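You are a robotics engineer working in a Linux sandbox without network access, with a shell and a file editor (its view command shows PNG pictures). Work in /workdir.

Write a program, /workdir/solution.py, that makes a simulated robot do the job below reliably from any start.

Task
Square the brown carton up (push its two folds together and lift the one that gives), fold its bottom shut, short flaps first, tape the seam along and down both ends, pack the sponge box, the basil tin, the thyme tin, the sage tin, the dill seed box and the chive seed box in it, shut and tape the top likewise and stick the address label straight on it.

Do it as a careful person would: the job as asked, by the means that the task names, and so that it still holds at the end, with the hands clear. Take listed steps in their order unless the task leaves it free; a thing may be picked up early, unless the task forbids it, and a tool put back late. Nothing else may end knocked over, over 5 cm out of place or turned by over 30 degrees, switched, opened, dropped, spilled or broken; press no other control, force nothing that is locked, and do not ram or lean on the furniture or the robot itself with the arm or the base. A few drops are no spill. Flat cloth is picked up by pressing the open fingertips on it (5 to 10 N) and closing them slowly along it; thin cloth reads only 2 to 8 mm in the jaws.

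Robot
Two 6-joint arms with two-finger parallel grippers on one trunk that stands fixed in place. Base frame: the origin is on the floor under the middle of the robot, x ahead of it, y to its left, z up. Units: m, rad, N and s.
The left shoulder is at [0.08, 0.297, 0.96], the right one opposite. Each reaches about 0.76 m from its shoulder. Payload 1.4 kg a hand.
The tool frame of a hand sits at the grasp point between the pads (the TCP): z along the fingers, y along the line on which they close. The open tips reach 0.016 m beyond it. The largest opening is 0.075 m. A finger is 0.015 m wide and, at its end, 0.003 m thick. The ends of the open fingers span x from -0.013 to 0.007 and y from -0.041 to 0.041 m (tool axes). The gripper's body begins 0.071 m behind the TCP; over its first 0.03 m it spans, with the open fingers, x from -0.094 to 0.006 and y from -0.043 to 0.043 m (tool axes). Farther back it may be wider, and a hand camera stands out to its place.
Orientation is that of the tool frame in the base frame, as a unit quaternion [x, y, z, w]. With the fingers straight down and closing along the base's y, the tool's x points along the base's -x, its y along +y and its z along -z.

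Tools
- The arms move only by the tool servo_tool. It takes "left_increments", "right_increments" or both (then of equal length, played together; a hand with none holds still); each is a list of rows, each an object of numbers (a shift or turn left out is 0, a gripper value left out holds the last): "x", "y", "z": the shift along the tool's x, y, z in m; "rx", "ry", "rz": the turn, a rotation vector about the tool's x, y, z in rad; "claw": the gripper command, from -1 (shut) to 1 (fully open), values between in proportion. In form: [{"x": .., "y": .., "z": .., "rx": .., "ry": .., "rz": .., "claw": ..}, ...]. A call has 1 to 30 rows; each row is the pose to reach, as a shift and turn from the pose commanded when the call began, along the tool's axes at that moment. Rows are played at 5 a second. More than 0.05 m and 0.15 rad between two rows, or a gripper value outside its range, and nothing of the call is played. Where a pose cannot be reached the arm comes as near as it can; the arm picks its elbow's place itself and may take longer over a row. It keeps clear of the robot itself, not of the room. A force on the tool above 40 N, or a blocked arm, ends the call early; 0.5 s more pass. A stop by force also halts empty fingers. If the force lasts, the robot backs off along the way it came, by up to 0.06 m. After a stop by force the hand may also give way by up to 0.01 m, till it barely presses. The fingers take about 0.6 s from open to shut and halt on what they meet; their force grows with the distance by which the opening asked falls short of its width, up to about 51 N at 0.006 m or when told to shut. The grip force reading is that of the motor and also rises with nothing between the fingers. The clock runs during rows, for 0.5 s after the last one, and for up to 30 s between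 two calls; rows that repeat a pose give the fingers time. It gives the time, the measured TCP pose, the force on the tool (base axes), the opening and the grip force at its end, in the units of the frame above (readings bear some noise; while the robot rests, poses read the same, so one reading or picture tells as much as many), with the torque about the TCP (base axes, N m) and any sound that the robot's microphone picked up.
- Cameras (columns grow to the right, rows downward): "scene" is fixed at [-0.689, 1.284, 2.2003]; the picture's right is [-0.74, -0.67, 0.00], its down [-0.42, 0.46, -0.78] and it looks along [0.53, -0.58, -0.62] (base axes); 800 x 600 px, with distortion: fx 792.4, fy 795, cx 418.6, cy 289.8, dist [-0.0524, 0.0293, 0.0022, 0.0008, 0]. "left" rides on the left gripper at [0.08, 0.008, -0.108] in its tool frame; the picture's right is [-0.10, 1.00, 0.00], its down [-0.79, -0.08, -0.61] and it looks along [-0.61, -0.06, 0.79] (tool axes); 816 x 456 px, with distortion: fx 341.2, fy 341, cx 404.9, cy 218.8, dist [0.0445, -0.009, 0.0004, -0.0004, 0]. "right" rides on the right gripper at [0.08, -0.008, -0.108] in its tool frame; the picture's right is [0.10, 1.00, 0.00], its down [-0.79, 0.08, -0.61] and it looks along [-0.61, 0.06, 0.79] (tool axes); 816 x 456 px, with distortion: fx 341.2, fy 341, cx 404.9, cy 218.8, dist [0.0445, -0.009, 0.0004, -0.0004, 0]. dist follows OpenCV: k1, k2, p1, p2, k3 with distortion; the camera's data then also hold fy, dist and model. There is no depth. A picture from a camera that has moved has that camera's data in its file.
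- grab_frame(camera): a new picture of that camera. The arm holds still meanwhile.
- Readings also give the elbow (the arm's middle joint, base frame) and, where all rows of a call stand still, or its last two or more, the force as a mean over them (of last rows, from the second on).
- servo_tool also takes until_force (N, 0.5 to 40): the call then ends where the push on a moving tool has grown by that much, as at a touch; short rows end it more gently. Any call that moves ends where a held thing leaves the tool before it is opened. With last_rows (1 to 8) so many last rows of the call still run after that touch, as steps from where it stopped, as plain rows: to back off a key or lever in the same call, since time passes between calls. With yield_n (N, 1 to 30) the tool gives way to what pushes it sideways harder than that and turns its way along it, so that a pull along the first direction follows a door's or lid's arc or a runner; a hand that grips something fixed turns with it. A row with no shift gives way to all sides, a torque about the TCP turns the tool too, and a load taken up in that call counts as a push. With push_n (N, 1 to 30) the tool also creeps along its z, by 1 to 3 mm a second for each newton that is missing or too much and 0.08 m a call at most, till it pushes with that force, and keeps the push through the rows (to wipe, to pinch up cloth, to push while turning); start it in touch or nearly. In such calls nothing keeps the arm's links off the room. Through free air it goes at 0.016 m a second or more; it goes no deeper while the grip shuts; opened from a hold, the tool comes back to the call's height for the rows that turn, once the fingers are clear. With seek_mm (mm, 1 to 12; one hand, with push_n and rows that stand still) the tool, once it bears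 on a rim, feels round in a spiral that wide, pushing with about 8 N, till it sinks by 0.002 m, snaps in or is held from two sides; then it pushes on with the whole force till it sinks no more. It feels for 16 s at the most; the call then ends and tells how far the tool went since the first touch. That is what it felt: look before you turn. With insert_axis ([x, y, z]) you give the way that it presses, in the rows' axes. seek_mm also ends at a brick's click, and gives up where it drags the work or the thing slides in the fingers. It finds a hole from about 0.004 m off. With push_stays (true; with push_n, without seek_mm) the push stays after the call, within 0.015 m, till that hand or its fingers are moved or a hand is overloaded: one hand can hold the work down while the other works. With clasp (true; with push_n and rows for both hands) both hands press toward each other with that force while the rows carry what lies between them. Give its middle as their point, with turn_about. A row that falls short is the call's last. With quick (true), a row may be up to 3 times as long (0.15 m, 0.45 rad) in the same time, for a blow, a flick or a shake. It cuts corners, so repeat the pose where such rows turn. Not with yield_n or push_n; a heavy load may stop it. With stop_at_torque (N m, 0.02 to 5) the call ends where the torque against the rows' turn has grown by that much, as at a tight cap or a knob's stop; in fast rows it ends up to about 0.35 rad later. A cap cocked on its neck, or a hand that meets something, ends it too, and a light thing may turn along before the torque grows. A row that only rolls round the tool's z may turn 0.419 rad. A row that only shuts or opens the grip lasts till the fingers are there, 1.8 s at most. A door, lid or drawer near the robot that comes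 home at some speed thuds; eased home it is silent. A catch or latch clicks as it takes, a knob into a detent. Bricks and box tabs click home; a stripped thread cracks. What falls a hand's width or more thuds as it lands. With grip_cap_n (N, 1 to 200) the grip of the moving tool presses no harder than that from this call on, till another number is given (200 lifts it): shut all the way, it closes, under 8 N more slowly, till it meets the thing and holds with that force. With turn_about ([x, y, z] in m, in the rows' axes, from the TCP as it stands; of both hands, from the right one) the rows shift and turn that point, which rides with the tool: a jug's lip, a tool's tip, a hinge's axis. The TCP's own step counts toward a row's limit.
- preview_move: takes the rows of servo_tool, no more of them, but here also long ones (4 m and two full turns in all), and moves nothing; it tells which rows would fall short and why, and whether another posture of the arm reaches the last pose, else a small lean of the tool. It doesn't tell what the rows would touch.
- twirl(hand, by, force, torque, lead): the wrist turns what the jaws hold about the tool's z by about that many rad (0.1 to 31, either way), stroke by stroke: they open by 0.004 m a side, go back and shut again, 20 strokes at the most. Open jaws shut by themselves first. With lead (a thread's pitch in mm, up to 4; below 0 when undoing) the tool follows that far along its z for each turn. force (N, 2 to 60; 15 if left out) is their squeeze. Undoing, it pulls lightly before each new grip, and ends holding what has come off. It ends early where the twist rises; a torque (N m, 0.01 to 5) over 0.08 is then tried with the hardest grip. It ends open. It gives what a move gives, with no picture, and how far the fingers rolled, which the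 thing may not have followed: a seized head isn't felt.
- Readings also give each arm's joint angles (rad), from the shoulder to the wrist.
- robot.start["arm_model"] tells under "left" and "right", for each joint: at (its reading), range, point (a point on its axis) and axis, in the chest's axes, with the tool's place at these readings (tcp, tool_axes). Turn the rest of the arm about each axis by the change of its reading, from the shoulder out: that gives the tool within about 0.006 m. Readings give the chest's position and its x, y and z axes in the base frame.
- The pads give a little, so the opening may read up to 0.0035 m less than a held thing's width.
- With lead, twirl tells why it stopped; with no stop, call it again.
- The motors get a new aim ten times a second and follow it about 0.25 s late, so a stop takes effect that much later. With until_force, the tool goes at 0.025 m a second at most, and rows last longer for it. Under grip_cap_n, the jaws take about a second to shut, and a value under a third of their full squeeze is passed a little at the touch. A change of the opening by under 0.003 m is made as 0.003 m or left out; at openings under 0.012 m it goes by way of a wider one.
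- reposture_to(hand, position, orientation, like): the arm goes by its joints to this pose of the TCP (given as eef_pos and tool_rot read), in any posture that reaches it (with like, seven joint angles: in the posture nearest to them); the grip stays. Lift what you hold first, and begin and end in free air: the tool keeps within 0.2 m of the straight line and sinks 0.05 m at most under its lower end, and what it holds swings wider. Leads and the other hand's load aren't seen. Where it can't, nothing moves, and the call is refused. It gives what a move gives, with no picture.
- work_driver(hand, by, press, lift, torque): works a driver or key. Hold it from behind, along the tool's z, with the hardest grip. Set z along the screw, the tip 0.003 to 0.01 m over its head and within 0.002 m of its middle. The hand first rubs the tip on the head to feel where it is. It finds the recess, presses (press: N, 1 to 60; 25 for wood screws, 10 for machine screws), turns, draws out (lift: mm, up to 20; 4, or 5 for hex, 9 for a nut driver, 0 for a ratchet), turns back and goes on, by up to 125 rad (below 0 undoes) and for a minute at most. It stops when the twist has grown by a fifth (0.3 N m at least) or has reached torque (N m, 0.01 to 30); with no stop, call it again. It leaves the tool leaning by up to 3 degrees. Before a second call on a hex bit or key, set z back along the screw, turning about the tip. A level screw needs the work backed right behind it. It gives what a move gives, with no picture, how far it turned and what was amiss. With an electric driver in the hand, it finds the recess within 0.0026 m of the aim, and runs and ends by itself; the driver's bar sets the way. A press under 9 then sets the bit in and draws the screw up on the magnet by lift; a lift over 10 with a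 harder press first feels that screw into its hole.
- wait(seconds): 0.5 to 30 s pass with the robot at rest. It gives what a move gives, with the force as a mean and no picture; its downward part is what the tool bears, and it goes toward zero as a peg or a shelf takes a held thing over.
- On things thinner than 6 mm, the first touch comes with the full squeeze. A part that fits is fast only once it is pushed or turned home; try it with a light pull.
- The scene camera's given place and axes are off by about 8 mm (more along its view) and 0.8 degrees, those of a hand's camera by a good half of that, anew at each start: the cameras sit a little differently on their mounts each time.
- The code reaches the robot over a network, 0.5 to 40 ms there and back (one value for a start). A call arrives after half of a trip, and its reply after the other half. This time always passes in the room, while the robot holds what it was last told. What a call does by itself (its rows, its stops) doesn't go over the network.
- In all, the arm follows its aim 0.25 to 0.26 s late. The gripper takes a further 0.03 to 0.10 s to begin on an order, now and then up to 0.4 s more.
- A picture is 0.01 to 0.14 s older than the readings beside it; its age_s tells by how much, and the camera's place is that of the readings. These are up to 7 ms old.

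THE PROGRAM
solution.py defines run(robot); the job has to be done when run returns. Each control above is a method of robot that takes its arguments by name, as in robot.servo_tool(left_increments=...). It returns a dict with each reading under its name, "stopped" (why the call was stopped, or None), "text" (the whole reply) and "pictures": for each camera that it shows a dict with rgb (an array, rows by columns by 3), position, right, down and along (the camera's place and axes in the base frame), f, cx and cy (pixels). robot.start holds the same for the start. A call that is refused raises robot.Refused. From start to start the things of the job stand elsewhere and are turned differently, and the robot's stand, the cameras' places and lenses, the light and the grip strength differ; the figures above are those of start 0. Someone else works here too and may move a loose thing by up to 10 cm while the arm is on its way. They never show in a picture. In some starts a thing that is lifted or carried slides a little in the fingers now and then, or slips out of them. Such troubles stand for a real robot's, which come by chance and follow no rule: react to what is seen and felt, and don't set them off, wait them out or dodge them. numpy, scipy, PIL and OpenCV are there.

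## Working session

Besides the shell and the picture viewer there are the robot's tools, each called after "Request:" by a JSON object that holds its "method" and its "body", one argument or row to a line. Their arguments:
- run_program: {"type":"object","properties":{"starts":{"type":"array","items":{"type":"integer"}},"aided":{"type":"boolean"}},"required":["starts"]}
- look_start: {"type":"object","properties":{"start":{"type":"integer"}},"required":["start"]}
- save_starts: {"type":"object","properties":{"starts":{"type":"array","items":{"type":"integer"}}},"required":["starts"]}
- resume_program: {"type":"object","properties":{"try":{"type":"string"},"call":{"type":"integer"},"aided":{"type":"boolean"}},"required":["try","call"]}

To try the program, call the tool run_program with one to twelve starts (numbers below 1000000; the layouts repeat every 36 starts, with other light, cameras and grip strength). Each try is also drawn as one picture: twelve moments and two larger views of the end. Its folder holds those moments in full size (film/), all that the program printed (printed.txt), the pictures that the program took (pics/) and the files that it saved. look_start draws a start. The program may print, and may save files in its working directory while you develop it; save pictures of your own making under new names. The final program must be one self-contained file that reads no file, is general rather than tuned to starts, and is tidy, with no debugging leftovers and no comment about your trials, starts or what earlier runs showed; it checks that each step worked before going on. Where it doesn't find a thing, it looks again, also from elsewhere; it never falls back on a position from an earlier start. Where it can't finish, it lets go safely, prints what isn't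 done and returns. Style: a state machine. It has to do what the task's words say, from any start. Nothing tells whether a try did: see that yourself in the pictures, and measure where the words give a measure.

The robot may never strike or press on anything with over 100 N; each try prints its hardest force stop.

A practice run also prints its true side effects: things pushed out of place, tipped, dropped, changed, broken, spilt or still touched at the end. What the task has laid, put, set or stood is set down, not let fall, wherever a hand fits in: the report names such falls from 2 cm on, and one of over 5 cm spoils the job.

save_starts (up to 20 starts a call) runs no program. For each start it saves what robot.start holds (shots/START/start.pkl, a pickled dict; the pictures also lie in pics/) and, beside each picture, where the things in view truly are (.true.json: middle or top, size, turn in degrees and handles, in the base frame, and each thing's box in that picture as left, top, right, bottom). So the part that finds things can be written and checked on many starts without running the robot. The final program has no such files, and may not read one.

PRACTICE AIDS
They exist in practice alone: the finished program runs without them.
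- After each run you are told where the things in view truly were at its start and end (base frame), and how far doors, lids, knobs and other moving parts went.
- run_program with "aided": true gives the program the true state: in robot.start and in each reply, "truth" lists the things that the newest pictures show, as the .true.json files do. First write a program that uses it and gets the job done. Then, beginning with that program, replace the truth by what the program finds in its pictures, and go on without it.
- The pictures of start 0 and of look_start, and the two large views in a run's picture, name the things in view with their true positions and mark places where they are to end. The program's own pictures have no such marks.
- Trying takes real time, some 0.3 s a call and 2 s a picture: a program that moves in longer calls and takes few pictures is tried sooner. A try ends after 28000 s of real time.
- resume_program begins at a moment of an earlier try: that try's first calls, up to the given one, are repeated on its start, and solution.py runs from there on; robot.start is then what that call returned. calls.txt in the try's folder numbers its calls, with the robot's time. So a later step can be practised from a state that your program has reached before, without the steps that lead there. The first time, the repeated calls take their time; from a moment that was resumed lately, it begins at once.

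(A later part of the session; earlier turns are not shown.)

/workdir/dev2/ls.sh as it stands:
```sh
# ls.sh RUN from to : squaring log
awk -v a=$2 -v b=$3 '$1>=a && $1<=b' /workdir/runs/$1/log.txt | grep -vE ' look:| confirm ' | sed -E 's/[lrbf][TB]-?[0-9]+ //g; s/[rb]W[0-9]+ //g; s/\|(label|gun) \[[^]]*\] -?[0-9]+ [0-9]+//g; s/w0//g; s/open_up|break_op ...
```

Request:
{"method": "run_program", "body": {
  "starts": [7,9,10,11,12],
  "aided": true
}}

```text
start 7: the program ran to its end; ended at 984 s after 393 calls; force stops 0; side effects: none; picture: runs/105_start7/film.png
truly, at the start (base frame, m): brown carton middle [0.489, 0.098, 0.742], turned -106.0 degrees; sponge box middle [0.512, 0.433, 0.77], turned -100.0 degrees; brown carton inside top [0.446, 0.11, 0.818], turned -106.0 degrees; basil tin middle [0.325, 0.375, 0.765], turned -110.0 degrees; thyme tin middle [0.411, 0.356, 0.765], turned -102.0 degrees; sage tin middle [0.497, 0.337, 0.765], turned -95.0 degrees; dill seed box middle [0.344, 0.47, 0.761], turned -105.0 degrees; chive seed box middle [0.424, 0.452, 0.761], turned -103.0 degrees; address label middle [0.504, -0.415, 0.824], turned -91.0 degrees; brown carton back bottom flap middle [0.363, -0.023, 0.751], turned to 0.0 degrees (shut 90.0, open 0.0); brown carton right bottom flap middle [0.358, -0.057, 0.744], turned to -0.0 degrees (shut 90.0, open 0.0); goods board middle [0.422, 0.405, 0.744], turned -102.0 degrees; brown carton back wall middle [0.449, -0.047, 0.751], turned to 178.0 degrees (shut 90.0, open 0.0); brown carton front bottom flap middle [0.404, 0.122, 0.742], turned to 0.0 degrees (shut 90.0, open 0.0); brown carton left bottom flap middle [0.417, 0.155, 0.748], turned to 0.0 degrees (shut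 90.0, open 0.0); brown carton left wall middle [0.499, 0.132, 0.748], turned to 2.0 degrees (shut 90.0, open 0.0)
truly, at the end (base frame, m): brown carton middle [0.419, -0.02, 0.742], turned -87.0 degrees; sponge box middle [0.512, 0.433, 0.77], turned -100.0 degrees; brown carton inside top [0.374, -0.023, 0.819], turned -87.0 degrees; basil tin middle [0.325, 0.375, 0.765], turned -110.0 degrees; thyme tin middle [0.411, 0.356, 0.765], turned -102.0 degrees; sage tin middle [0.497, 0.337, 0.765], turned -95.0 degrees; dill seed box middle [0.344, 0.47, 0.761], turned -105.0 degrees; chive seed box middle [0.424, 0.452, 0.761], turned -103.0 degrees; address label middle [0.505, -0.415, 0.824], turned -91.0 degrees; brown carton back bottom flap middle [0.337, -0.159, 0.813], turned to -0.9 degrees (shut 90.0, open 0.0); brown carton right bottom flap middle [0.344, -0.202, 0.776], turned to 0.9 degrees (shut 90.0, open 0.0); brown carton back wall middle [0.426, -0.154, 0.813], turned to 153.6 degrees (shut 90.0, open 0.0); brown carton right wall middle [0.428, -0.198, 0.776], turned to 26.4 degrees (shut 90.0, open 0.0); goods board middle [0.422, 0.405, 0.744], turned -102.0 degrees; label feeder middle [0.53, -0.416, 0.786], turned -91.0 degrees; tape board middle [0.511, -0.347, 0.744], turned -91.0 degrees
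truly, parts that move: brown carton back bottom flap turns from 90 (shut) to 0 (open) degrees: 0 at the start, -4.8 to 0 on the way, -0.9 at the end; brown carton right bottom flap turns from 90 (shut) to 0 (open) degrees: -0 at the start, -0 to 1.2 on the way, 0.9 at the end; brown carton back wall turns from 90 (shut) to 0 (open) degrees: 178 at the start, 124.2 to 178 on the way, 153.6 at the end; brown carton front bottom flap turns from 90 (shut) to 0 (open) degrees: 0 at the start, 0 to 1.2 on the way, 0.5 at the end; brown carton left bottom flap turns from 90 (shut) to 0 (open) degrees: 0 at the start, -8.3 to 0 on the way, -0.2 at the end; brown carton left wall turns from 90 (shut) to 0 (open) degrees: 2 at the start, 2 to 55.8 on the way, 26.4 at the end; brown carton left top flap turns from 90 (shut) to 0 (open) degrees: 0 at the start, -0.5 to 0 on the way, -0.3 at the end; brown carton front top flap turns from 90 (shut) to 0 (open) degrees: 0 at the start, 0 to 0.7 on the way, 0.3 at the end
SURVEY 0; SQUARE 155; Trying to square the carton up: the carton did not come upright.
  at 258 square:1911 open_up:1952 bend_over:1965
Trying to square the carton up: the carton has been moved.
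  at 342 square:1911 open_up:1935 reach:1794 confirm_carton:1403
Trying to square the carton up: the carton did not come upright.
  at 432 square:1911 open_up:1952 bend_over:1965
Trying to square the carton up: the carton did not come upright.
  at 528 square:1911 open_up:1952 bend_over:1965
Trying to square the carton up: the carton did not come upright.
  at 621 square:1911 open_up:1952 bend_over:1965
Trying to square the carton up: the carton did not come upright.
  at 730 square:1911 open_up:1952 bend_over:1965
Trying to square the carton up: the carton did not come upright.
  at 840 square:1911 open_up:1952 bend_over:1965
Trying to square the carton up: the carton did not come upright.
  at 952 square:1911 open_up:1952 bend_over:1965
END SQUARE 984 cpu 342

start 9: the program ran to its end; ended at 685 s after 299 calls; force stops 0; side effects: none; picture: runs/105_start9/film.png
truly, at the start (base frame, m): brown carton middle [0.512, 0.008, 0.742], turned -86.0 degrees; sponge box middle [0.456, 0.397, 0.77], turned 2.0 degrees; brown carton inside top [0.468, 0.005, 0.818], turned -86.0 degrees; basil tin middle [0.551, 0.226, 0.765], turned -9.0 degrees; thyme tin middle [0.552, 0.314, 0.765], turned -1.0 degrees; sage tin middle [0.553, 0.402, 0.765], turned 7.0 degrees; dill seed box middle [0.453, 0.225, 0.761], turned -3.0 degrees; chive seed box middle [0.454, 0.307, 0.761], turned -1.0 degrees; address label middle [0.577, -0.497, 0.824], turned -97.0 degrees; brown carton front bottom flap middle [0.424, 0.002, 0.742], turned to 0.0 degrees (shut 90.0, open 0.0); brown carton back bottom flap middle [0.435, -0.148, 0.751], turned to 0.0 degrees (shut 90.0, open 0.0); brown carton left bottom flap middle [0.425, 0.037, 0.748], turned to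 0.0 degrees (shut 90.0, open 0.0); brown carton right bottom flap middle [0.442, -0.183, 0.744], turned to -0.0 degrees (shut 90.0, open 0.0); brown carton back wall middle [0.524, -0.141, 0.751], turned to 178.0 degrees (shut 90.0, open 0.0); brown carton left wall middle [0.509, 0.043, 0.748], turned to 2.0 degrees (shut 90.0, open 0.0); brown carton left top flap middle [0.594, 0.05, 0.748], turned to 0.0 degrees (shut 90.0, open 0.0)
truly, at the end (base frame, m): brown carton middle [0.495, 0.038, 0.742], turned -85.0 degrees; sponge box middle [0.456, 0.397, 0.77], turned 2.0 degrees; brown carton inside top [0.451, 0.034, 0.818], turned -85.0 degrees; basil tin middle [0.551, 0.226, 0.765], turned -9.0 degrees; thyme tin middle [0.552, 0.314, 0.765], turned -1.0 degrees; sage tin middle [0.553, 0.402, 0.765], turned 7.0 degrees; dill seed box middle [0.453, 0.225, 0.761], turned -3.0 degrees; chive seed box middle [0.454, 0.307, 0.761], turned -1.0 degrees; address label middle [0.577, -0.497, 0.824], turned -97.0 degrees; brown carton right bottom flap middle [0.427, -0.153, 0.75], turned to 0.8 degrees (shut 90.0, open 0.0); brown carton back bottom flap middle [0.42, -0.118, 0.761], turned to -0.8 degrees (shut 90.0, open 0.0); brown carton right wall middle [0.511, -0.146, 0.749], turned to 5.7 degrees (shut 90.0, open 0.0); goods board middle [0.502, 0.314, 0.744], turned -1.0 degrees; brown carton back wall middle [0.508, -0.11, 0.76], turned to 174.3 degrees (shut 90.0, open 0.0); green tape gun middle [0.598, -0.365, 0.778], turned -7.0 degrees; tape board middle [0.59, -0.431, 0.744], turned -97.0 degrees
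truly, parts that move: brown carton front bottom flap turns from 90 (shut) to 0 (open) degrees: 0 at the start, 0 to 0.3 on the way, 0.3 at the end; brown carton back bottom flap turns from 90 (shut) to 0 (open) degrees: 0 at the start, -3.2 to 0 on the way, -0.8 at the end; brown carton left bottom flap turns from 90 (shut) to 0 (open) degrees: 0 at the start, -6.8 to 0 on the way, -0.4 at the end; brown carton right bottom flap turns from 90 (shut) to 0 (open) degrees: -0 at the start, -0 to 0.8 on the way, 0.8 at the end; brown carton back wall turns from 90 (shut) to 0 (open) degrees: 178 at the start, 125.3 to 178 on the way, 174.3 at the end; brown carton left wall turns from 90 (shut) to 0 (open) degrees: 2 at the start, 2 to 54.7 on the way, 5.7 at the end; brown carton left top flap turns from 90 (shut) to 0 (open) degrees: 0 at the start, -0.1 to 0 on the way, -0.1 at the end; brown carton back top flap turns from 90 (shut) to 0 (open) degrees: 0 at the start, -0.4 to 0 on the way, -0.3 at the end
SURVEY 0; SQUARE 155; Trying to square the carton up: the folds did not give.
  at 252 square:1911 open_up:1947 break_open:1986
Trying to square the carton up: the folds did not give.
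  at 300 square:1911 open_up:1947 break_open:1986
Trying to square the carton up: the folds did not give.
  at 349 square:1911 open_up:1947 break_open:1986
Trying to square the carton up: the folds did not give.
  at 399 square:1911 open_up:1947 break_open:1986
Trying to square the carton up: the carton did not come upright.
  at 456 square:1911 open_up:1952 bend_over:1965
Trying to square the carton up: the folds did not give.
  at 559 square:1911 open_up:1947 break_open:1986
Trying to square the carton up: the folds did not give.
  at 610 square:1911 open_up:1947 break_open:1986
Trying to square the carton up: the folds did not give.
  at 661 square:1911 open_up:1947 break_open:1986
END SQUARE 685 cpu 240

start 10: the program ran to its end; ended at 2299 s after 832 calls; force stops 0; side effects: none; picture: runs/105_start10/film.png
truly, at the start (base frame, m): brown carton middle [0.453, 0.047, 0.742], turned -114.0 degrees; sponge box middle [0.463, 0.453, 0.77], turned -16.0 degrees; brown carton inside top [0.413, 0.065, 0.818], turned -114.0 degrees; basil tin middle [0.502, 0.261, 0.765], turned -26.0 degrees; thyme tin middle [0.53, 0.344, 0.765], turned -18.0 degrees; sage tin middle [0.557, 0.428, 0.765], turned -10.0 degrees; dill seed box middle [0.409, 0.289, 0.761], turned -21.0 degrees; chive seed box middle [0.435, 0.367, 0.761], turned -18.0 degrees; address label middle [0.512, -0.472, 0.824], turned -89.0 degrees; brown carton back bottom flap middle [0.311, -0.053, 0.751], turned to 0.0 degrees (shut 90.0, open 0.0); brown carton right bottom flap middle [0.3, -0.087, 0.744], turned to -0.0 degrees (shut 90.0, open 0.0); brown carton back wall middle [0.392, -0.09, 0.751], turned to 178.0 degrees (shut 90.0, open 0.0); brown carton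 front bottom flap middle [0.372, 0.083, 0.742], turned to 0.0 degrees (shut 90.0, open 0.0); brown carton left bottom flap middle [0.39, 0.114, 0.748], turned to 0.0 degrees (shut 90.0, open 0.0); brown carton back top flap middle [0.473, -0.126, 0.751], turned to 0.0 degrees (shut 90.0, open 0.0); brown carton left wall middle [0.468, 0.079, 0.748], turned to 2.0 degrees (shut 90.0, open 0.0)
truly, at the end (base frame, m): brown carton middle [0.53, -0.054, 0.792], turned -80.0 degrees; address label middle [0.424, -0.083, 0.845], turned 8.0 degrees; brown carton right top flap middle [0.467, -0.144, 0.839], turned to 90.6 degrees (shut 90.0, open 0.0); brown carton right wall middle [0.475, -0.181, 0.792], turned to 87.4 degrees (shut 90.0, open 0.0); green tape gun middle [0.507, -0.335, 0.778], turned 1.0 degrees; brown carton back top flap middle [0.418, -0.081, 0.843], turned to 90.1 degrees (shut 90.0, open 0.0); brown carton back wall middle [0.38, -0.088, 0.792], turned to 92.6 degrees (shut 90.0, open 0.0); tape board middle [0.516, -0.404, 0.744], turned -89.0 degrees; label feeder middle [0.539, -0.471, 0.786], turned -89.0 degrees; goods board middle [0.482, 0.36, 0.744], turned -18.0 degrees; brown carton front top flap middle [0.493, -0.061, 0.843], turned to 90.2 degrees (shut 90.0, open 0.0); brown carton left top flap middle [0.444, 0.002, 0.839], turned to 90.4 degrees (shut 90.0, open 0.0); brown carton left bottom flap middle [0.444, 0.002, 0.745], turned to 89.7 degrees (shut 90.0, open 0.0); brown carton left wall middle [0.435, 0.039, 0.792], turned to 87.4 degrees (shut 90.0, open 0.0)
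truly, parts that move: brown carton back bottom flap turns from 90 (shut) to 0 (open) degrees: 0 at the start, -9.1 to 90.4 on the way, 90 at the end; brown carton right bottom flap turns from 90 (shut) to 0 (open) degrees: -0 at the start, -0 to 155.7 on the way, 89.7 at the end; brown carton back wall turns from 90 (shut) to 0 (open) degrees: 178 at the start, 45 to 178 on the way, 92.6 at the end; brown carton front bottom flap turns from 90 (shut) to 0 (open) degrees: 0 at the start, -9.4 to 90.4 on the way, 90 at the end; brown carton left bottom flap turns from 90 (shut) to 0 (open) degrees: 0 at the start, 0 to 151.4 on the way, 89.7 at the end; brown carton back top flap turns from 90 (shut) to 0 (open) degrees: 0 at the start, -8.4 to 90.4 on the way, 90.1 at the end; brown carton left wall turns from 90 (shut) to 0 (open) degrees: 2 at the start, 2 to 102.8 on the way, 87.4 at the end; brown carton left top flap turns from 90 (shut) to 0 (open) degrees: 0 at the start, -1.4 to 151.6 on the way, 90.4 at the end
SURVEY 0; SQUARE 157; STAND 286; FOLD_SHORT 333; FOLD_LONG 422; TAPE 639; CHECK_TAPE 892; TURN 938; PACK 1018; Trying to pack the goods: a pose was out of reach.
  at 1255 pack:2240 stow:2297 follow:409
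FOLD_SHORT 1428; FOLD_LONG 1577; TAPE 1719; CHECK_TAPE 1900; TAPE 1946; CHECK_TAPE 2128; The tape may not run down both ends.
RETURN_GUN 2174; LABEL 2202; DONE 2288; END DONE 2299 cpu 427

start 11: the program ran to its end; ended at 946 s after 385 calls; force stops 1, the hardest at 40 N; side effects: none; picture: runs/105_start11/film.png
truly, at the start (base frame, m): brown carton middle [0.468, 0.061, 0.742], turned -88.0 degrees; sponge box middle [0.565, 0.404, 0.77], turned -90.0 degrees; brown carton inside top [0.424, 0.059, 0.818], turned -88.0 degrees; basil tin middle [0.39, 0.315, 0.765], turned -101.0 degrees; thyme tin middle [0.478, 0.311, 0.765], turned -93.0 degrees; sage tin middle [0.566, 0.307, 0.765], turned -85.0 degrees; dill seed box middle [0.393, 0.412, 0.761], turned -95.0 degrees; chive seed box middle [0.475, 0.408, 0.761], turned -93.0 degrees; address label middle [0.506, -0.429, 0.824], turned -84.0 degrees; brown carton back bottom flap middle [0.385, -0.092, 0.751], turned to 0.0 degrees (shut 90.0, open 0.0); brown carton front bottom flap middle [0.38, 0.058, 0.742], turned to 0.0 degrees (shut 90.0, open 0.0); brown carton left bottom flap middle [0.382, 0.093, 0.748], turned to 0.0 degrees (shut 90.0, open 0.0); brown carton back wall middle [0.473, -0.089, 0.751], turned to 178.0 degrees (shut 90.0, open 0.0); brown carton left wall middle [0.467, 0.096, 0.748], turned to 2.0 degrees (shut 90.0, open 0.0); goods board middle [0.481, 0.361, 0.744], turned -93.0 degrees; brown carton back top flap middle [0.562, -0.086, 0.751], turned to 0.0 degrees (shut 90.0, open 0.0)
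truly, at the end (base frame, m): brown carton middle [0.312, 0.026, 0.742], turned -15.0 degrees; sponge box middle [0.576, 0.422, 0.77], turned -101.0 degrees; brown carton inside top [0.301, -0.017, 0.818], turned -15.0 degrees; basil tin middle [0.369, 0.236, 0.756], turned -144.0 degrees; thyme tin middle [0.475, 0.346, 0.765], turned -103.0 degrees; sage tin middle [0.56, 0.327, 0.765], turned -95.0 degrees; dill seed box middle [0.385, 0.291, 0.752], turned -103.0 degrees; chive seed box middle [0.488, 0.442, 0.761], turned -103.0 degrees; address label middle [0.506, -0.429, 0.824], turned -84.0 degrees; green tape gun middle [0.496, -0.295, 0.778], turned 8.0 degrees; tape board middle [0.503, -0.36, 0.744], turned -84.0 degrees; label feeder middle [0.532, -0.426, 0.786], turned -84.0 degrees; goods board middle [0.486, 0.396, 0.744], turned -103.0 degrees; brown carton back bottom flap middle [0.433, -0.098, 0.769], turned to -1.1 degrees (shut 90.0, open 0.0); brown carton right bottom flap middle [0.469, -0.103, 0.754], turned to 0.9 degrees (shut 90.0, open 0.0); brown carton front bottom flap middle [0.289, -0.06, 0.742], turned to 0.3 degrees (shut 90.0, open 0.0)
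truly, parts that move: brown carton back bottom flap turns from 90 (shut) to 0 (open) degrees: 0 at the start, -8.9 to 0 on the way, -1.1 at the end; brown carton front bottom flap turns from 90 (shut) to 0 (open) degrees: 0 at the start, 0 to 0.5 on the way, 0.3 at the end; brown carton left bottom flap turns from 90 (shut) to 0 (open) degrees: 0 at the start, 0 to 0.2 on the way, 0 at the end; brown carton back wall turns from 90 (shut) to 0 (open) degrees: 178 at the start, 76.8 to 178 on the way, 171.3 at the end; brown carton left wall turns from 90 (shut) to 0 (open) degrees: 2 at the start, 2 to 103.2 on the way, 8.7 at the end; brown carton back top flap turns from 90 (shut) to 0 (open) degrees: 0 at the start, -1.2 to 0 on the way, -1 at the end; brown carton left top flap turns from 90 (shut) to 0 (open) degrees: 0 at the start, -1.1 to 0 on the way, -0.9 at the end; brown carton front top flap turns from 90 (shut) to 0 (open) degrees: 0 at the start, 0 to 0.3 on the way, 0 at the end
SURVEY 0; SQUARE 156; Trying to square the carton up: the carton did not come upright.
  at 364 square:1911 open_up:1952 bend_over:1965
Trying to square the carton up: a hand met something.
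  at 510 square:1910 drag:1920
Trying to square the carton up: the folds did not give.
  at 661 square:1911 open_up:1947 break_open:1986
Trying to square the carton up: a pose was out of reach.
  at 738 square:1910 drag:1918 work:1788
Trying to square the carton up: a pose was out of reach.
  at 768 square:1910 drag:1917 reach:1793 travel:520
Trying to square the carton up: a pose was out of reach.
  at 796 square:1910 drag:1918 work:1788
Trying to square the carton up: a pose was out of reach.
  at 907 square:1911 open_up:1936 feel_table:1928 work:1788
END SQUARE 946 cpu 419

start 12: the program ran to its end; ended at 805 s after 352 calls; force stops 0; side effects: none; picture: runs/105_start12/film.png
truly, at the start (base frame, m): brown carton middle [0.445, 0.09, 0.742], turned -70.0 degrees; sponge box middle [0.6, 0.418, 0.77], turned -86.0 degrees; brown carton inside top [0.404, 0.074, 0.818], turned -70.0 degrees; basil tin middle [0.432, 0.317, 0.765], turned -96.0 degrees; thyme tin middle [0.52, 0.319, 0.765], turned -88.0 degrees; sage tin middle [0.608, 0.321, 0.765], turned -81.0 degrees; dill seed box middle [0.428, 0.414, 0.761], turned -91.0 degrees; chive seed box middle [0.51, 0.416, 0.761], turned -89.0 degrees; address label middle [0.416, -0.467, 0.824], turned -103.0 degrees; brown carton front bottom flap middle [0.362, 0.059, 0.742], turned to 0.0 degrees (shut 90.0, open 0.0); brown carton left bottom flap middle [0.354, 0.093, 0.748], turned to 0.0 degrees (shut 90.0, open 0.0); brown carton back bottom flap middle [0.414, -0.082, 0.751], turned to 0.0 degrees (shut 90.0, open 0.0); brown carton left wall middle [0.433, 0.123, 0.748], turned to 2.0 degrees (shut 90.0, open 0.0); goods board middle [0.519, 0.369, 0.744], turned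 -88.0 degrees; brown carton back wall middle [0.498, -0.051, 0.751], turned to 178.0 degrees (shut 90.0, open 0.0); brown carton left top flap middle [0.513, 0.152, 0.748], turned to 0.0 degrees (shut 90.0, open 0.0)
truly, at the end (base frame, m): brown carton middle [0.488, -0.026, 0.742], turned -77.0 degrees; sponge box middle [0.6, 0.418, 0.77], turned -86.0 degrees; brown carton inside top [0.445, -0.036, 0.818], turned -77.0 degrees; basil tin middle [0.432, 0.317, 0.765], turned -96.0 degrees; thyme tin middle [0.52, 0.319, 0.765], turned -88.0 degrees; sage tin middle [0.608, 0.321, 0.765], turned -81.0 degrees; dill seed box middle [0.428, 0.414, 0.761], turned -91.0 degrees; chive seed box middle [0.51, 0.416, 0.761], turned -89.0 degrees; address label middle [0.416, -0.467, 0.824], turned -103.0 degrees; green tape gun middle [0.452, -0.335, 0.778], turned -13.0 degrees; brown carton back bottom flap middle [0.434, -0.182, 0.802], turned to 0.0 degrees (shut 90.0, open 0.0); brown carton right bottom flap middle [0.447, -0.221, 0.77], turned to 0.1 degrees (shut 90.0, open 0.0); label feeder middle [0.442, -0.473, 0.786], turned -103.0 degrees; tape board middle [0.437, -0.402, 0.744], turned -103.0 degrees; brown carton back wall middle [0.52, -0.161, 0.802], turned to 158.0 degrees (shut 90.0, open 0.0); brown carton right wall middle [0.53, -0.201, 0.77], turned to 22.0 degrees (shut 90.0, open 0.0)
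truly, parts that move: brown carton front bottom flap turns from 90 (shut) to 0 (open) degrees: 0 at the start, 0 to 0.2 on the way, 0.2 at the end; brown carton left bottom flap turns from 90 (shut) to 0 (open) degrees: 0 at the start, 0 to 0 on the way, 0 at the end; brown carton back bottom flap turns from 90 (shut) to 0 (open) degrees: 0 at the start, 0 to 0 on the way, 0 at the end; brown carton left wall turns from 90 (shut) to 0 (open) degrees: 2 at the start, 2 to 55.4 on the way, 22 at the end; brown carton back wall turns from 90 (shut) to 0 (open) degrees: 178 at the start, 124.6 to 178 on the way, 158 at the end; brown carton left top flap turns from 90 (shut) to 0 (open) degrees: 0 at the start, 0 to 0 on the way, 0 at the end; brown carton front top flap turns from 90 (shut) to 0 (open) degrees: 0 at the start, 0 to 0 on the way, 0 at the end; brown carton back top flap turns from 90 (shut) to 0 (open) degrees: -0.2 at the start, -0.3 to -0.1 on the way, -0.2 at the end
SURVEY 0; SQUARE 154; Trying to square the carton up: the folds did not give.
  at 250 square:1911 open_up:1947 break_open:1986
Trying to square the carton up: the folds did not give.
  at 330 square:1911 open_up:1947 break_open:1986
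Trying to square the carton up: the folds did not give.
  at 410 square:1911 open_up:1947 break_open:1986
Trying to square the carton up: the folds did not give.
  at 490 square:1911 open_up:1947 break_open:1986
Trying to square the carton up: the folds did not give.
  at 567 square:1911 open_up:1947 break_open:1986
Trying to square the carton up: the folds did not give.
  at 643 square:1911 open_up:1947 break_open:1986
Trying to square the carton up: the folds did not give.
  at 718 square:1911 open_up:1947 break_open:1986
Trying to square the carton up: the carton did not come upright.
  at 773 square:1911 open_up:1952 bend_over:1965
END SQUARE 805 cpu 252
```

```bash
cd /workdir; dev2/ls.sh 105_start7 200 440 | grep -vE 'back_off|:1935' | cut -c1-112; echo; dev2/ls.sh 105_start12 200 335 | grep -vE 'back_off|:1935|drag' | cut -c1-112
```

```text
201.8 drag:1917 lW2 [0.489,0.098,0.742] -106 0  l[496,173,793]F[-8,0,1] r[377,-104,890]F[1,-1,0]w75
205.0 drag:1917 lW2 [0.489,0.098,0.742] -106 0  l[496,173,793]F[-1,1,1] r[447,0,796]F[-3,-2,0]
208.8 drag:1918 lW2 [0.489,0.098,0.742] -106 0  l[498,177,746]F[-7,1,6] r[444,-5,751]F[-1,-2,10]
212.1 drag:1920 lW2 [0.447,0.118,0.742] -92 0  l[429,199,747]F[2,1,6] r[425,10,752]F[2,-4,9]
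213.5 drag:1922 lW2 [0.443,0.118,0.742] -91 0  l[412,195,815]F[0,-1,-3] r[412,13,820]F[0,0,-3]
221.4 # carton n2  [0.441 0.119] yaw -1 open 2  dz 2 vs guess [19,-1,-1] ERR [-2,1,0]  2  
237.3 feel_table:1928 lW2 [0.443,0.118,0.742] -91 0  l[431,245,739]F[-1,1,9] r[424,-157,739]F[-1,-1,9]
238.9 :1942 lW2 [0.443,0.118,0.742] -91 0  l[431,233,740]F[2,1,0] r[427,-145,746]F[-4,-1,1]
240.6 :1943 lW2 [0.444,0.12,0.742] -91 0  l[431,229,740]F[3,4,3] r[427,-139,745]F[4,-2,-1]
242.2 :1945 lW2 [0.444,0.12,0.742] -91 0  l[431,228,740]F[-4,8,4] r[428,-137,746]F[3,-6,-2]
245.1 :1976 lW6 [0.445,0.12,0.742] -91 0  l[431,225,740]F[-4,17,4] r[432,-133,755]F[0,-18,-2]
247.7 :1979 lW26 [0.446,0.12,0.742] -90 0  l[431,226,740]F[-6,14,1] r[433,-121,806]F[0,-16,4]
252.5 :1950 lW55 [0.443,-0.005,0.784] -90 16  l[429,101,750]F[-3,2,1] r[426,-144,887]F[0,0,-1]
254.2 bend_over:1962 lW56 [0.444,-0.004,0.784] -90 18  l[430,102,745]F[0,2,-1] r[425,-135,880]F[-1,-2,-1]
258.4 bend_over:1964 lW31 [0.443,-0.008,0.743] -91 1   l[430,98,749]F[0,1,1] r[424,-283,858]F[1,2,-2]
258.4 # TROUBLE the carton did not come upright
269.9 # carton n2  [ 0.44  -0.008] yaw -0 open 31  dz 2 vs guess [2,-7,1] ERR [-3,0,1]  31  
269.9 # STATE square 1
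285.4 # carton n2  [ 0.44  -0.008] yaw -0 open 31  dz 2 vs guess [-1,0,0] ERR [-3,0,1]  31  
292.4 drag:1917 lW31 [0.443,-0.008,0.743] -91 1  l[431,65,865]F[-5,1,-1] r[365,-211,927]F[1,1,2]w75
297.2 drag:1917 lW31 [0.443,-0.008,0.743] -91 1  l[431,65,865]F[-4,1,0] r[430,-113,870]F[0,-1,2]
302.1 drag:1918 lW2 [0.44,0.026,0.759] -88 10  l[428,65,757]F[-1,8,21] r[428,-99,775]F[-3,-7,27]
306.1 drag:1920 lW2 [0.418,0.096,0.742] -87 0  l[403,162,748]F[3,-3,2] r[401,-18,752]F[-2,-4,8]
307.5 drag:1922 lW2 [0.418,0.096,0.742] -87 0  l[400,166,816]F[0,0,-3] r[400,-15,819]F[1,0,-3]
332.0 # carton n4  [0.411 0.083] yaw 3 open 8  dz 14 vs guess [1,-7,3] ERR [-7,-13,0]  2  
342.2 # TROUBLE the carton has been moved
363.3 # carton n4  [0.415 0.096] yaw 3 open 3  dz 0 vs guess [80,51,4] ERR [-3,0,0]  2  
363.3 # STATE square 2
369.8 # carton n2  [0.415 0.096] yaw 3 open 3  dz -2 vs guess [0,0,0] ERR [-3,0,0]  2  
376.4 drag:1917 lW2 [0.418,0.096,0.742] -87 0  l[402,170,794]F[-2,1,1] r[339,-74,922]F[2,0,0]w75
379.9 drag:1917 lW2 [0.418,0.096,0.742] -87 0  l[402,170,794]F[-2,0,1] r[411,-9,798]F[-5,-2,1]
383.5 drag:1918 lW2 [0.418,0.096,0.742] -87 0  l[400,174,747]F[0,2,9] r[409,-13,751]F[-4,-3,10]
385.1 drag:1920 lW2 [0.417,0.105,0.742] -88 0  l[400,185,747]F[-2,-1,7] r[405,-3,751]F[4,-5,14]
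386.4 drag:1922 lW2 [0.416,0.105,0.742] -88 0  l[400,184,816]F[-1,0,-2] r[400,2,819]F[1,1,-1]
394.5 # carton n2  [0.413 0.106] yaw 2 open 2  dz 2 vs guess [3,-2,2] ERR [-3,2,0]  2  
410.5 feel_table:1928 lW2 [0.416,0.105,0.742] -88 0  l[397,231,739]F[-4,1,11] r[411,-169,739]F[-1,-1,10]
412.0 :1942 lW2 [0.416,0.105,0.742] -88 0  l[398,220,741]F[-1,0,-1] r[413,-158,745]F[-2,-2,0]
413.8 :1943 lW2 [0.417,0.107,0.742] -88 0  l[399,216,740]F[1,3,3] r[413,-152,745]F[4,-2,0]
415.3 :1945 lW2 [0.417,0.107,0.742] -88 0  l[399,215,740]F[0,7,2] r[414,-151,745]F[4,-5,-1]
418.3 :1976 lW6 [0.418,0.108,0.742] -88 0  l[398,212,741]F[-2,17,4] r[416,-146,756]F[1,-19,1]
420.8 :1979 lW27 [0.418,0.107,0.742] -88 0  l[399,213,741]F[1,16,3] r[416,-133,807]F[0,-16,5]
425.6 :1950 lW54 [0.422,-0.017,0.785] -87 16  l[404,89,751]F[-3,2,1] r[411,-156,888]F[3,-1,0]
427.4 bend_over:1962 lW55 [0.421,-0.015,0.785] -87 19  l[403,89,745]F[1,1,-1] r[410,-147,881]F[-4,-2,1]
431.5 bend_over:1964 lW32 [0.421,-0.021,0.743] -88 1  l[403,86,749]F[-2,1,1] r[417,-295,859]F[1,0,-3]
431.5 # TROUBLE the carton did not come upright

219.4 # carton n2  [0.441 0.09 ] yaw 20 open 2  dz 2 vs guess [1,0,10] ERR [-4,1,0]  2  
235.9 feel_table:1928 lW2 [0.445,0.09,0.742] -70 0  l[386,204,738]F[-2,1,10] r[525,-171,737]F[7,1,5]
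237.4 :1942 lW2 [0.445,0.09,0.742] -70 0  l[390,193,740]F[-4,1,1] r[520,-162,742]F[7,1,-2]
239.2 :1943 lW2 [0.446,0.09,0.742] -70 0  l[393,189,739]F[0,4,3] r[520,-156,743]F[-5,-6,0]
240.7 :1945 lW2 [0.445,0.09,0.742] -70 0  l[393,188,739]F[-6,7,7] r[519,-155,743]F[7,-7,-2]
243.7 :1976 lW2 [0.446,0.09,0.745] -70 2  l[394,186,740]F[-13,19,6] r[517,-150,753]F[5,-16,-2]
246.2 :1979 lW2 [0.446,0.092,0.761] -70 9  l[395,186,740]F[-3,14,3] r[515,-145,802]F[12,-19,2]
250.4 :1981 lW2 [0.447,0.09,0.742] -70 0  l[390,202,750]F[2,-1,0] r[525,-170,754]F[-2,1,-2]
250.4 # TROUBLE the folds did not give
265.8 # carton n2  [0.443 0.09 ] yaw 19 open 2  dz 3 vs guess [2,-1,-1] ERR [-3,1,-1]  2  
265.8 # STATE square 1
272.0 # carton n2  [0.444 0.09 ] yaw 19 open 1  dz 2 vs guess [0,0,0] ERR [-3,1,-1]  2  
297.6 # carton n2  [0.443 0.091] yaw 20 open 1  dz 2 vs guess [-9,2,10] ERR [-3,2,0]  2  
315.2 feel_table:1928 lW2 [0.447,0.09,0.742] -70 0  l[388,206,738]F[-4,2,10] r[527,-172,737]F[-2,0,3]
316.8 :1942 lW2 [0.447,0.09,0.742] -70 0  l[393,197,740]F[-2,1,1] r[523,-162,742]F[8,2,-1]
318.5 :1943 lW2 [0.447,0.091,0.742] -70 0  l[396,190,739]F[1,4,6] r[522,-156,744]F[-4,-5,0]
320.1 :1945 lW2 [0.448,0.091,0.742] -70 0  l[396,189,739]F[1,9,4] r[521,-154,744]F[-3,-8,0]
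323.4 :1976 lW6 [0.448,0.091,0.742] -70 0  l[398,186,740]F[-8,18,7] r[517,-148,754]F[6,-19,0]
326.0 :1979 lW26 [0.448,0.091,0.742] -70 0  l[398,187,740]F[-3,14,5] r[514,-138,803]F[9,-14,2]
330.1 :1981 lW4 [0.448,0.091,0.742] -70 0  l[393,204,750]F[3,0,-3] r[526,-169,754]F[0,0,-2]
330.1 # TROUBLE the folds did not give
```

```bash
cd /workdir; ls runs/105_start7/film | head -20; cat dev/fm.py; sed -n 1,60p src/b_arms.py
```

```text
00_0s.png
01_32s.png
02_72s.png
03_104s.png
04_132s.png
05_202s.png
06_302s.png
07_391s.png
08_484s.png
09_603s.png
10_848s.png
11_984s.png
import sys,glob
from PIL import Image,ImageDraw
run=sorted(glob.glob(f'/workdir/runs/{sys.argv[1]}*'))[-1]; crop=tuple(map(int,sys.argv[2].split(','))); ks=list(map(int,sys.argv[3:])) or range(12)
fs=sorted(glob.glob(run+'/film/*.png')); w=400; ims=[]
for k in ks:
    im=Image.open(fs[k]).convert('RGB').crop(crop); im=im.resize((w,int(im.height*w/im.width)),Image.BICUBIC); ImageDraw.Draw(im).text((3,3),fs[k].split('/')[-1],fill=(255,255,0)); ims.append(im)
c=min(4,len(ims)) if len(ims)!=6 else 3; h=ims[0].height; W=Image.new('RGB',(w*c,h*((len(ims)+c-1)//c)))
for i,im in enumerate(ims): W.paste(im,((i%c)*w,(i//c)*h))
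W.save('/tmp/m.png')
# ------------------------------------------------------------------ the arms

LEFT, RIGHT = HANDS = ('left', 'right')
SIDE = {LEFT: 1.0, RIGHT: -1.0}
OTHER = {LEFT: RIGHT, RIGHT: LEFT}
DOWN = np.diag([-1.0, 1.0, -1.0])
LIMITS = np.array([[-2.58, 3.02], [-1.536, 2.06], [0.035, 3.054], [-1.536, 1.536], [0.035, 3.107], [-2.06, 2.06]])
UPPER_ARM, FOREARM, WRIST_LINK = 0.264, vec(-0.06, 0, 0.245), 0.074
WRIST_TO_TCP = vec(0.044, 0, 0.1663)
FINGERTIP = vec(0, 0, 0.016)
JAW = 0.075
STIFFNESS = vec(350, 350, 300, 11, 10.5, 11)
STRETCHED = 0.72  # with its elbow bent less, an arm takes seconds to settle where its motors say it is
RESTING = vec(0, 0.2, 1.7, 1.24, 1.57, 0)
LEVERS = vec(0.45, 0.45, 0.35, 0.25, 0.2, 0.15)


def shoulder(hand):
    return vec(0.06, 0.3 * SIDE[hand], 0.96)


def chain(hand, q):
    """The joints' places, the wrist link's orientation and the tool pose."""
    mirror = -SIDE[hand]
    A = Rz(mirror * q[0])
    top = shoulder(hand) + 0.02 * A[:, 0]
    elbow = top + A @ Ry(q[1])[:, 2] * UPPER_ARM
    knuckle = elbow + A @ Ry(q[1] + q[2]) @ FOREARM
    link = A @ Ry(q[1] + q[2] + q[3])
    wrist = knuckle + link[:, 2] * WRIST_LINK
    R = link @ Rx(mirror * (q[4] - np.pi / 2)) @ Rz(mirror * q[5])
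    return (top, elbow, knuckle, wrist), link, pose(wrist + R @ WRIST_TO_TCP, R)


def forward(hand, q):
    return chain(hand, q)[2]


def solve(hand, T):
    """Joint angles for a tool pose, and how far each, and the arm's stretch, keeps from its limit."""
    mirror, R = -SIDE[hand], T[:3, :3]
    wrist = T[:3, 3] - R @ WRIST_TO_TCP - shoulder(hand)
    azimuth = np.arctan2(wrist[1], wrist[0])
    M = Rz(-azimuth) @ R
    pitch = wrap(np.arctan2(M[0, 2], M[2, 2]) - 2.1) + 2.1
    out = np.hypot(*wrist[:2]) - 0.02 - WRIST_LINK * np.sin(pitch)
    up = wrist[2] - WRIST_LINK * np.cos(pitch)
    a, b, d = UPPER_ARM, norm(FOREARM), np.hypot(out, up)
    bend = np.arccos(np.clip((d * d - a * a - b * b) / (2 * a * b), -1, 1))
    lift = np.arctan2(out, up) - np.arctan2(b * np.sin(bend), a + b * np.cos(bend))
    elbow = bend + np.arctan2(-FOREARM[0], FOREARM[2])
    swing = np.arcsin(np.clip(-M[1, 2], -1, 1))
    q = vec(mirror * azimuth, lift, elbow, pitch - lift - elbow, mirror * swing + np.pi / 2,
            mirror * np.arctan2(M[1, 0], M[1, 1]))
    return q, np.r_[np.minimum(q - LIMITS[:, 0], LIMITS[:, 1] - q), (a + b - 0.002 - d) * 10]


def inverse(hand, T):
    q, margins = solve(hand, T)
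    return q, margins.min()
```

```bash
cd /workdir; dev2/ls.sh 105_start9 200 460 | grep -E 'feel|:1945|:1976|:1979|:1950|TROU' | cut -c1-112; echo; dev2/ls.sh 105_start11 200 365 | grep -vE 'back_off|:1935|drag|:194[23]|STATE' | cut -c1-112
```

```text
237.3 feel_table:1928 lW2 [0.501,0.027,0.742] -86 0  l[475,153,740]F[2,0,9] r[504,-248,739]F[-5,-1,9]
242.1 :1945 lW2 [0.501,0.028,0.742] -86 0  l[479,135,741]F[-5,9,5] r[504,-230,745]F[0,-7,-1]
244.9 :1976 lW2 [0.501,0.028,0.745] -86 2  l[479,132,742]F[-6,19,6] r[503,-225,755]F[6,-17,-1]
247.5 :1979 lW2 [0.504,0.03,0.759] -86 9  l[479,132,742]F[-3,16,3] r[505,-219,804]F[2,-21,0]
251.7 # TROUBLE the folds did not give
285.5 feel_table:1928 lW2 [0.503,0.028,0.742] -86 0  l[479,154,739]F[-2,1,9] r[504,-247,739]F[4,0,9]
290.4 :1945 lW2 [0.504,0.03,0.742] -87 0  l[483,137,740]F[1,7,6] r[502,-229,745]F[3,-6,0]
293.5 :1976 lW2 [0.505,0.03,0.745] -86 2  l[482,132,742]F[-4,22,5] r[504,-223,756]F[5,-19,-2]
295.9 :1979 lW2 [0.508,0.031,0.76] -87 9  l[483,133,742]F[-4,16,2] r[505,-218,805]F[1,-20,1]
300.1 # TROUBLE the folds did not give
334.0 feel_table:1928 lW2 [0.508,0.029,0.742] -87 0  l[484,156,739]F[-2,3,10] r[505,-244,739]F[-3,0,7]
338.8 :1945 lW2 [0.508,0.032,0.742] -87 0  l[486,139,740]F[-5,8,5] r[505,-227,746]F[0,-8,-1]
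342.4 :1976 lW6 [0.509,0.032,0.742] -87 0  l[485,133,742]F[3,22,7] r[507,-219,757]F[8,-23,-1]
345.2 :1979 lW27 [0.509,0.031,0.742] -87 0  l[486,135,742]F[4,16,3] r[506,-208,808]F[1,-17,4]
349.4 # TROUBLE the folds did not give
383.9 feel_table:1928 lW4 [0.509,0.031,0.742] -87 0  l[484,158,739]F[-6,2,8] r[509,-241,739]F[-2,0,9]
388.8 :1945 lW4 [0.509,0.034,0.742] -87 0  l[486,141,740]F[4,7,7] r[508,-224,746]F[-1,-6,-1]
392.4 :1976 lW9 [0.51,0.034,0.742] -87 0  l[486,134,742]F[-8,26,5] r[509,-215,759]F[-1,-25,1]
395.1 :1979 lW29 [0.51,0.034,0.742] -87 0  l[486,137,742]F[-6,18,3] r[509,-204,808]F[1,-17,4]
399.3 # TROUBLE the folds did not give
434.2 feel_table:1928 lW5 [0.51,0.034,0.742] -87 0  l[486,161,739]F[-5,2,10] r[508,-238,739]F[-5,0,6]
439.0 :1945 lW5 [0.511,0.041,0.742] -87 0  l[487,147,740]F[-2,10,7] r[508,-218,747]F[3,-6,0]
442.6 :1976 lW10 [0.511,0.041,0.742] -87 0  l[487,141,742]F[-8,28,7] r[509,-209,758]F[3,-24,2]
445.4 :1979 lW32 [0.511,0.04,0.742] -87 0  l[488,143,741]F[-3,20,6] r[509,-194,812]F[-3,-16,5]
450.4 :1950 lW49 [0.521,-0.088,0.794] -86 20  l[497,15,753]F[0,1,0] r[508,-225,892]F[-6,0,0]
456.3 # TROUBLE the carton did not come upright

221.1 # carton n2  [0.447 0.087] yaw 3 open 2  dz 4 vs guess [7,-3,3] ERR [-5,1,0]  2  
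236.8 feel_table:1928 lW2 [0.452,0.086,0.742] -87 0   l[430,213,739]F[0,2,8] r[448,-189,738]F[-2,-2,6]
241.7 :1945 lW2 [0.452,0.088,0.742] -87 0   l[431,195,740]F[1,7,3] r[449,-170,745]F[-3,-8,1]
244.5 :1976 lW5 [0.453,0.088,0.742] -87 0   l[431,192,741]F[2,17,4] r[452,-165,754]F[-1,-19,0]
247.0 :1979 lW25 [0.453,0.088,0.742] -87 0  l[432,192,741]F[0,15,2] r[451,-153,804]F[0,-16,2]
251.8 :1950 lW83 [0.457,-0.038,0.747] -89 3  l[439,72,748]F[-3,3,0] r[447,-174,890]F[-1,-1,1]
253.6 bend_over:1962 lW91 [0.458,-0.038,0.746] -89 2  l[440,72,746]F[0,2,1] r[447,-155,890]F[3,-1,10]
255.1 bend_over:1966 lW103 [0.458,-0.038,0.747] -89 3  l[440,72,746]F[0,1,0] r[446,-124,888]F[0,-1,10]
259.1 bend_over:1967 [0.457,-0.038,0.742] -89 0   l[427,311,941]F[-3,-1,-2] r[446,-124,887]F[-1,0,9]
264.7 bend_over:1968 lW65 [0.452,0.131,0.742] -89 0  l[427,311,941]F[1,0,-1] r[441,-32,818]F[-3,-2,1]
270.2 bend_over:1969 lW48 [0.452,0.131,0.742] -89 0   l[427,311,941]F[2,0,0] r[452,-220,931]F[-1,0,-2]
328.8 # carton n6  [0.417 0.134] yaw 1 open 10  dz 3 vs guess [-29,168,-2] ERR [-35,3,0]  48  
344.9 feel_table:1928 lW48 [0.452,0.131,0.742] -89 0  l[403,259,739]F[1,2,12] r[411,-138,818]F[-2,0,1]
350.8 :1945 lW46 [0.452,0.121,0.742] -87 0  l[403,230,742]F[1,2,0] r[415,-100,772]F[-4,-3,2]
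358.4 :1950 lW75 [0.471,-0.027,0.753] -87 6  l[429,83,754]F[-1,2,2] r[430,-162,888]F[-1,0,0]
360.2 bend_over:1962 lW84 [0.472,-0.031,0.748] -88 3  l[429,80,749]F[2,1,0] r[428,-152,881]F[-4,-1,0]
364.3 bend_over:1964 lW48 [0.471,-0.029,0.742] -89 0   l[429,80,749]F[0,1,0] r[430,-301,858]F[1,0,-2]
364.3 # TROUBLE the carton did not come upright
```

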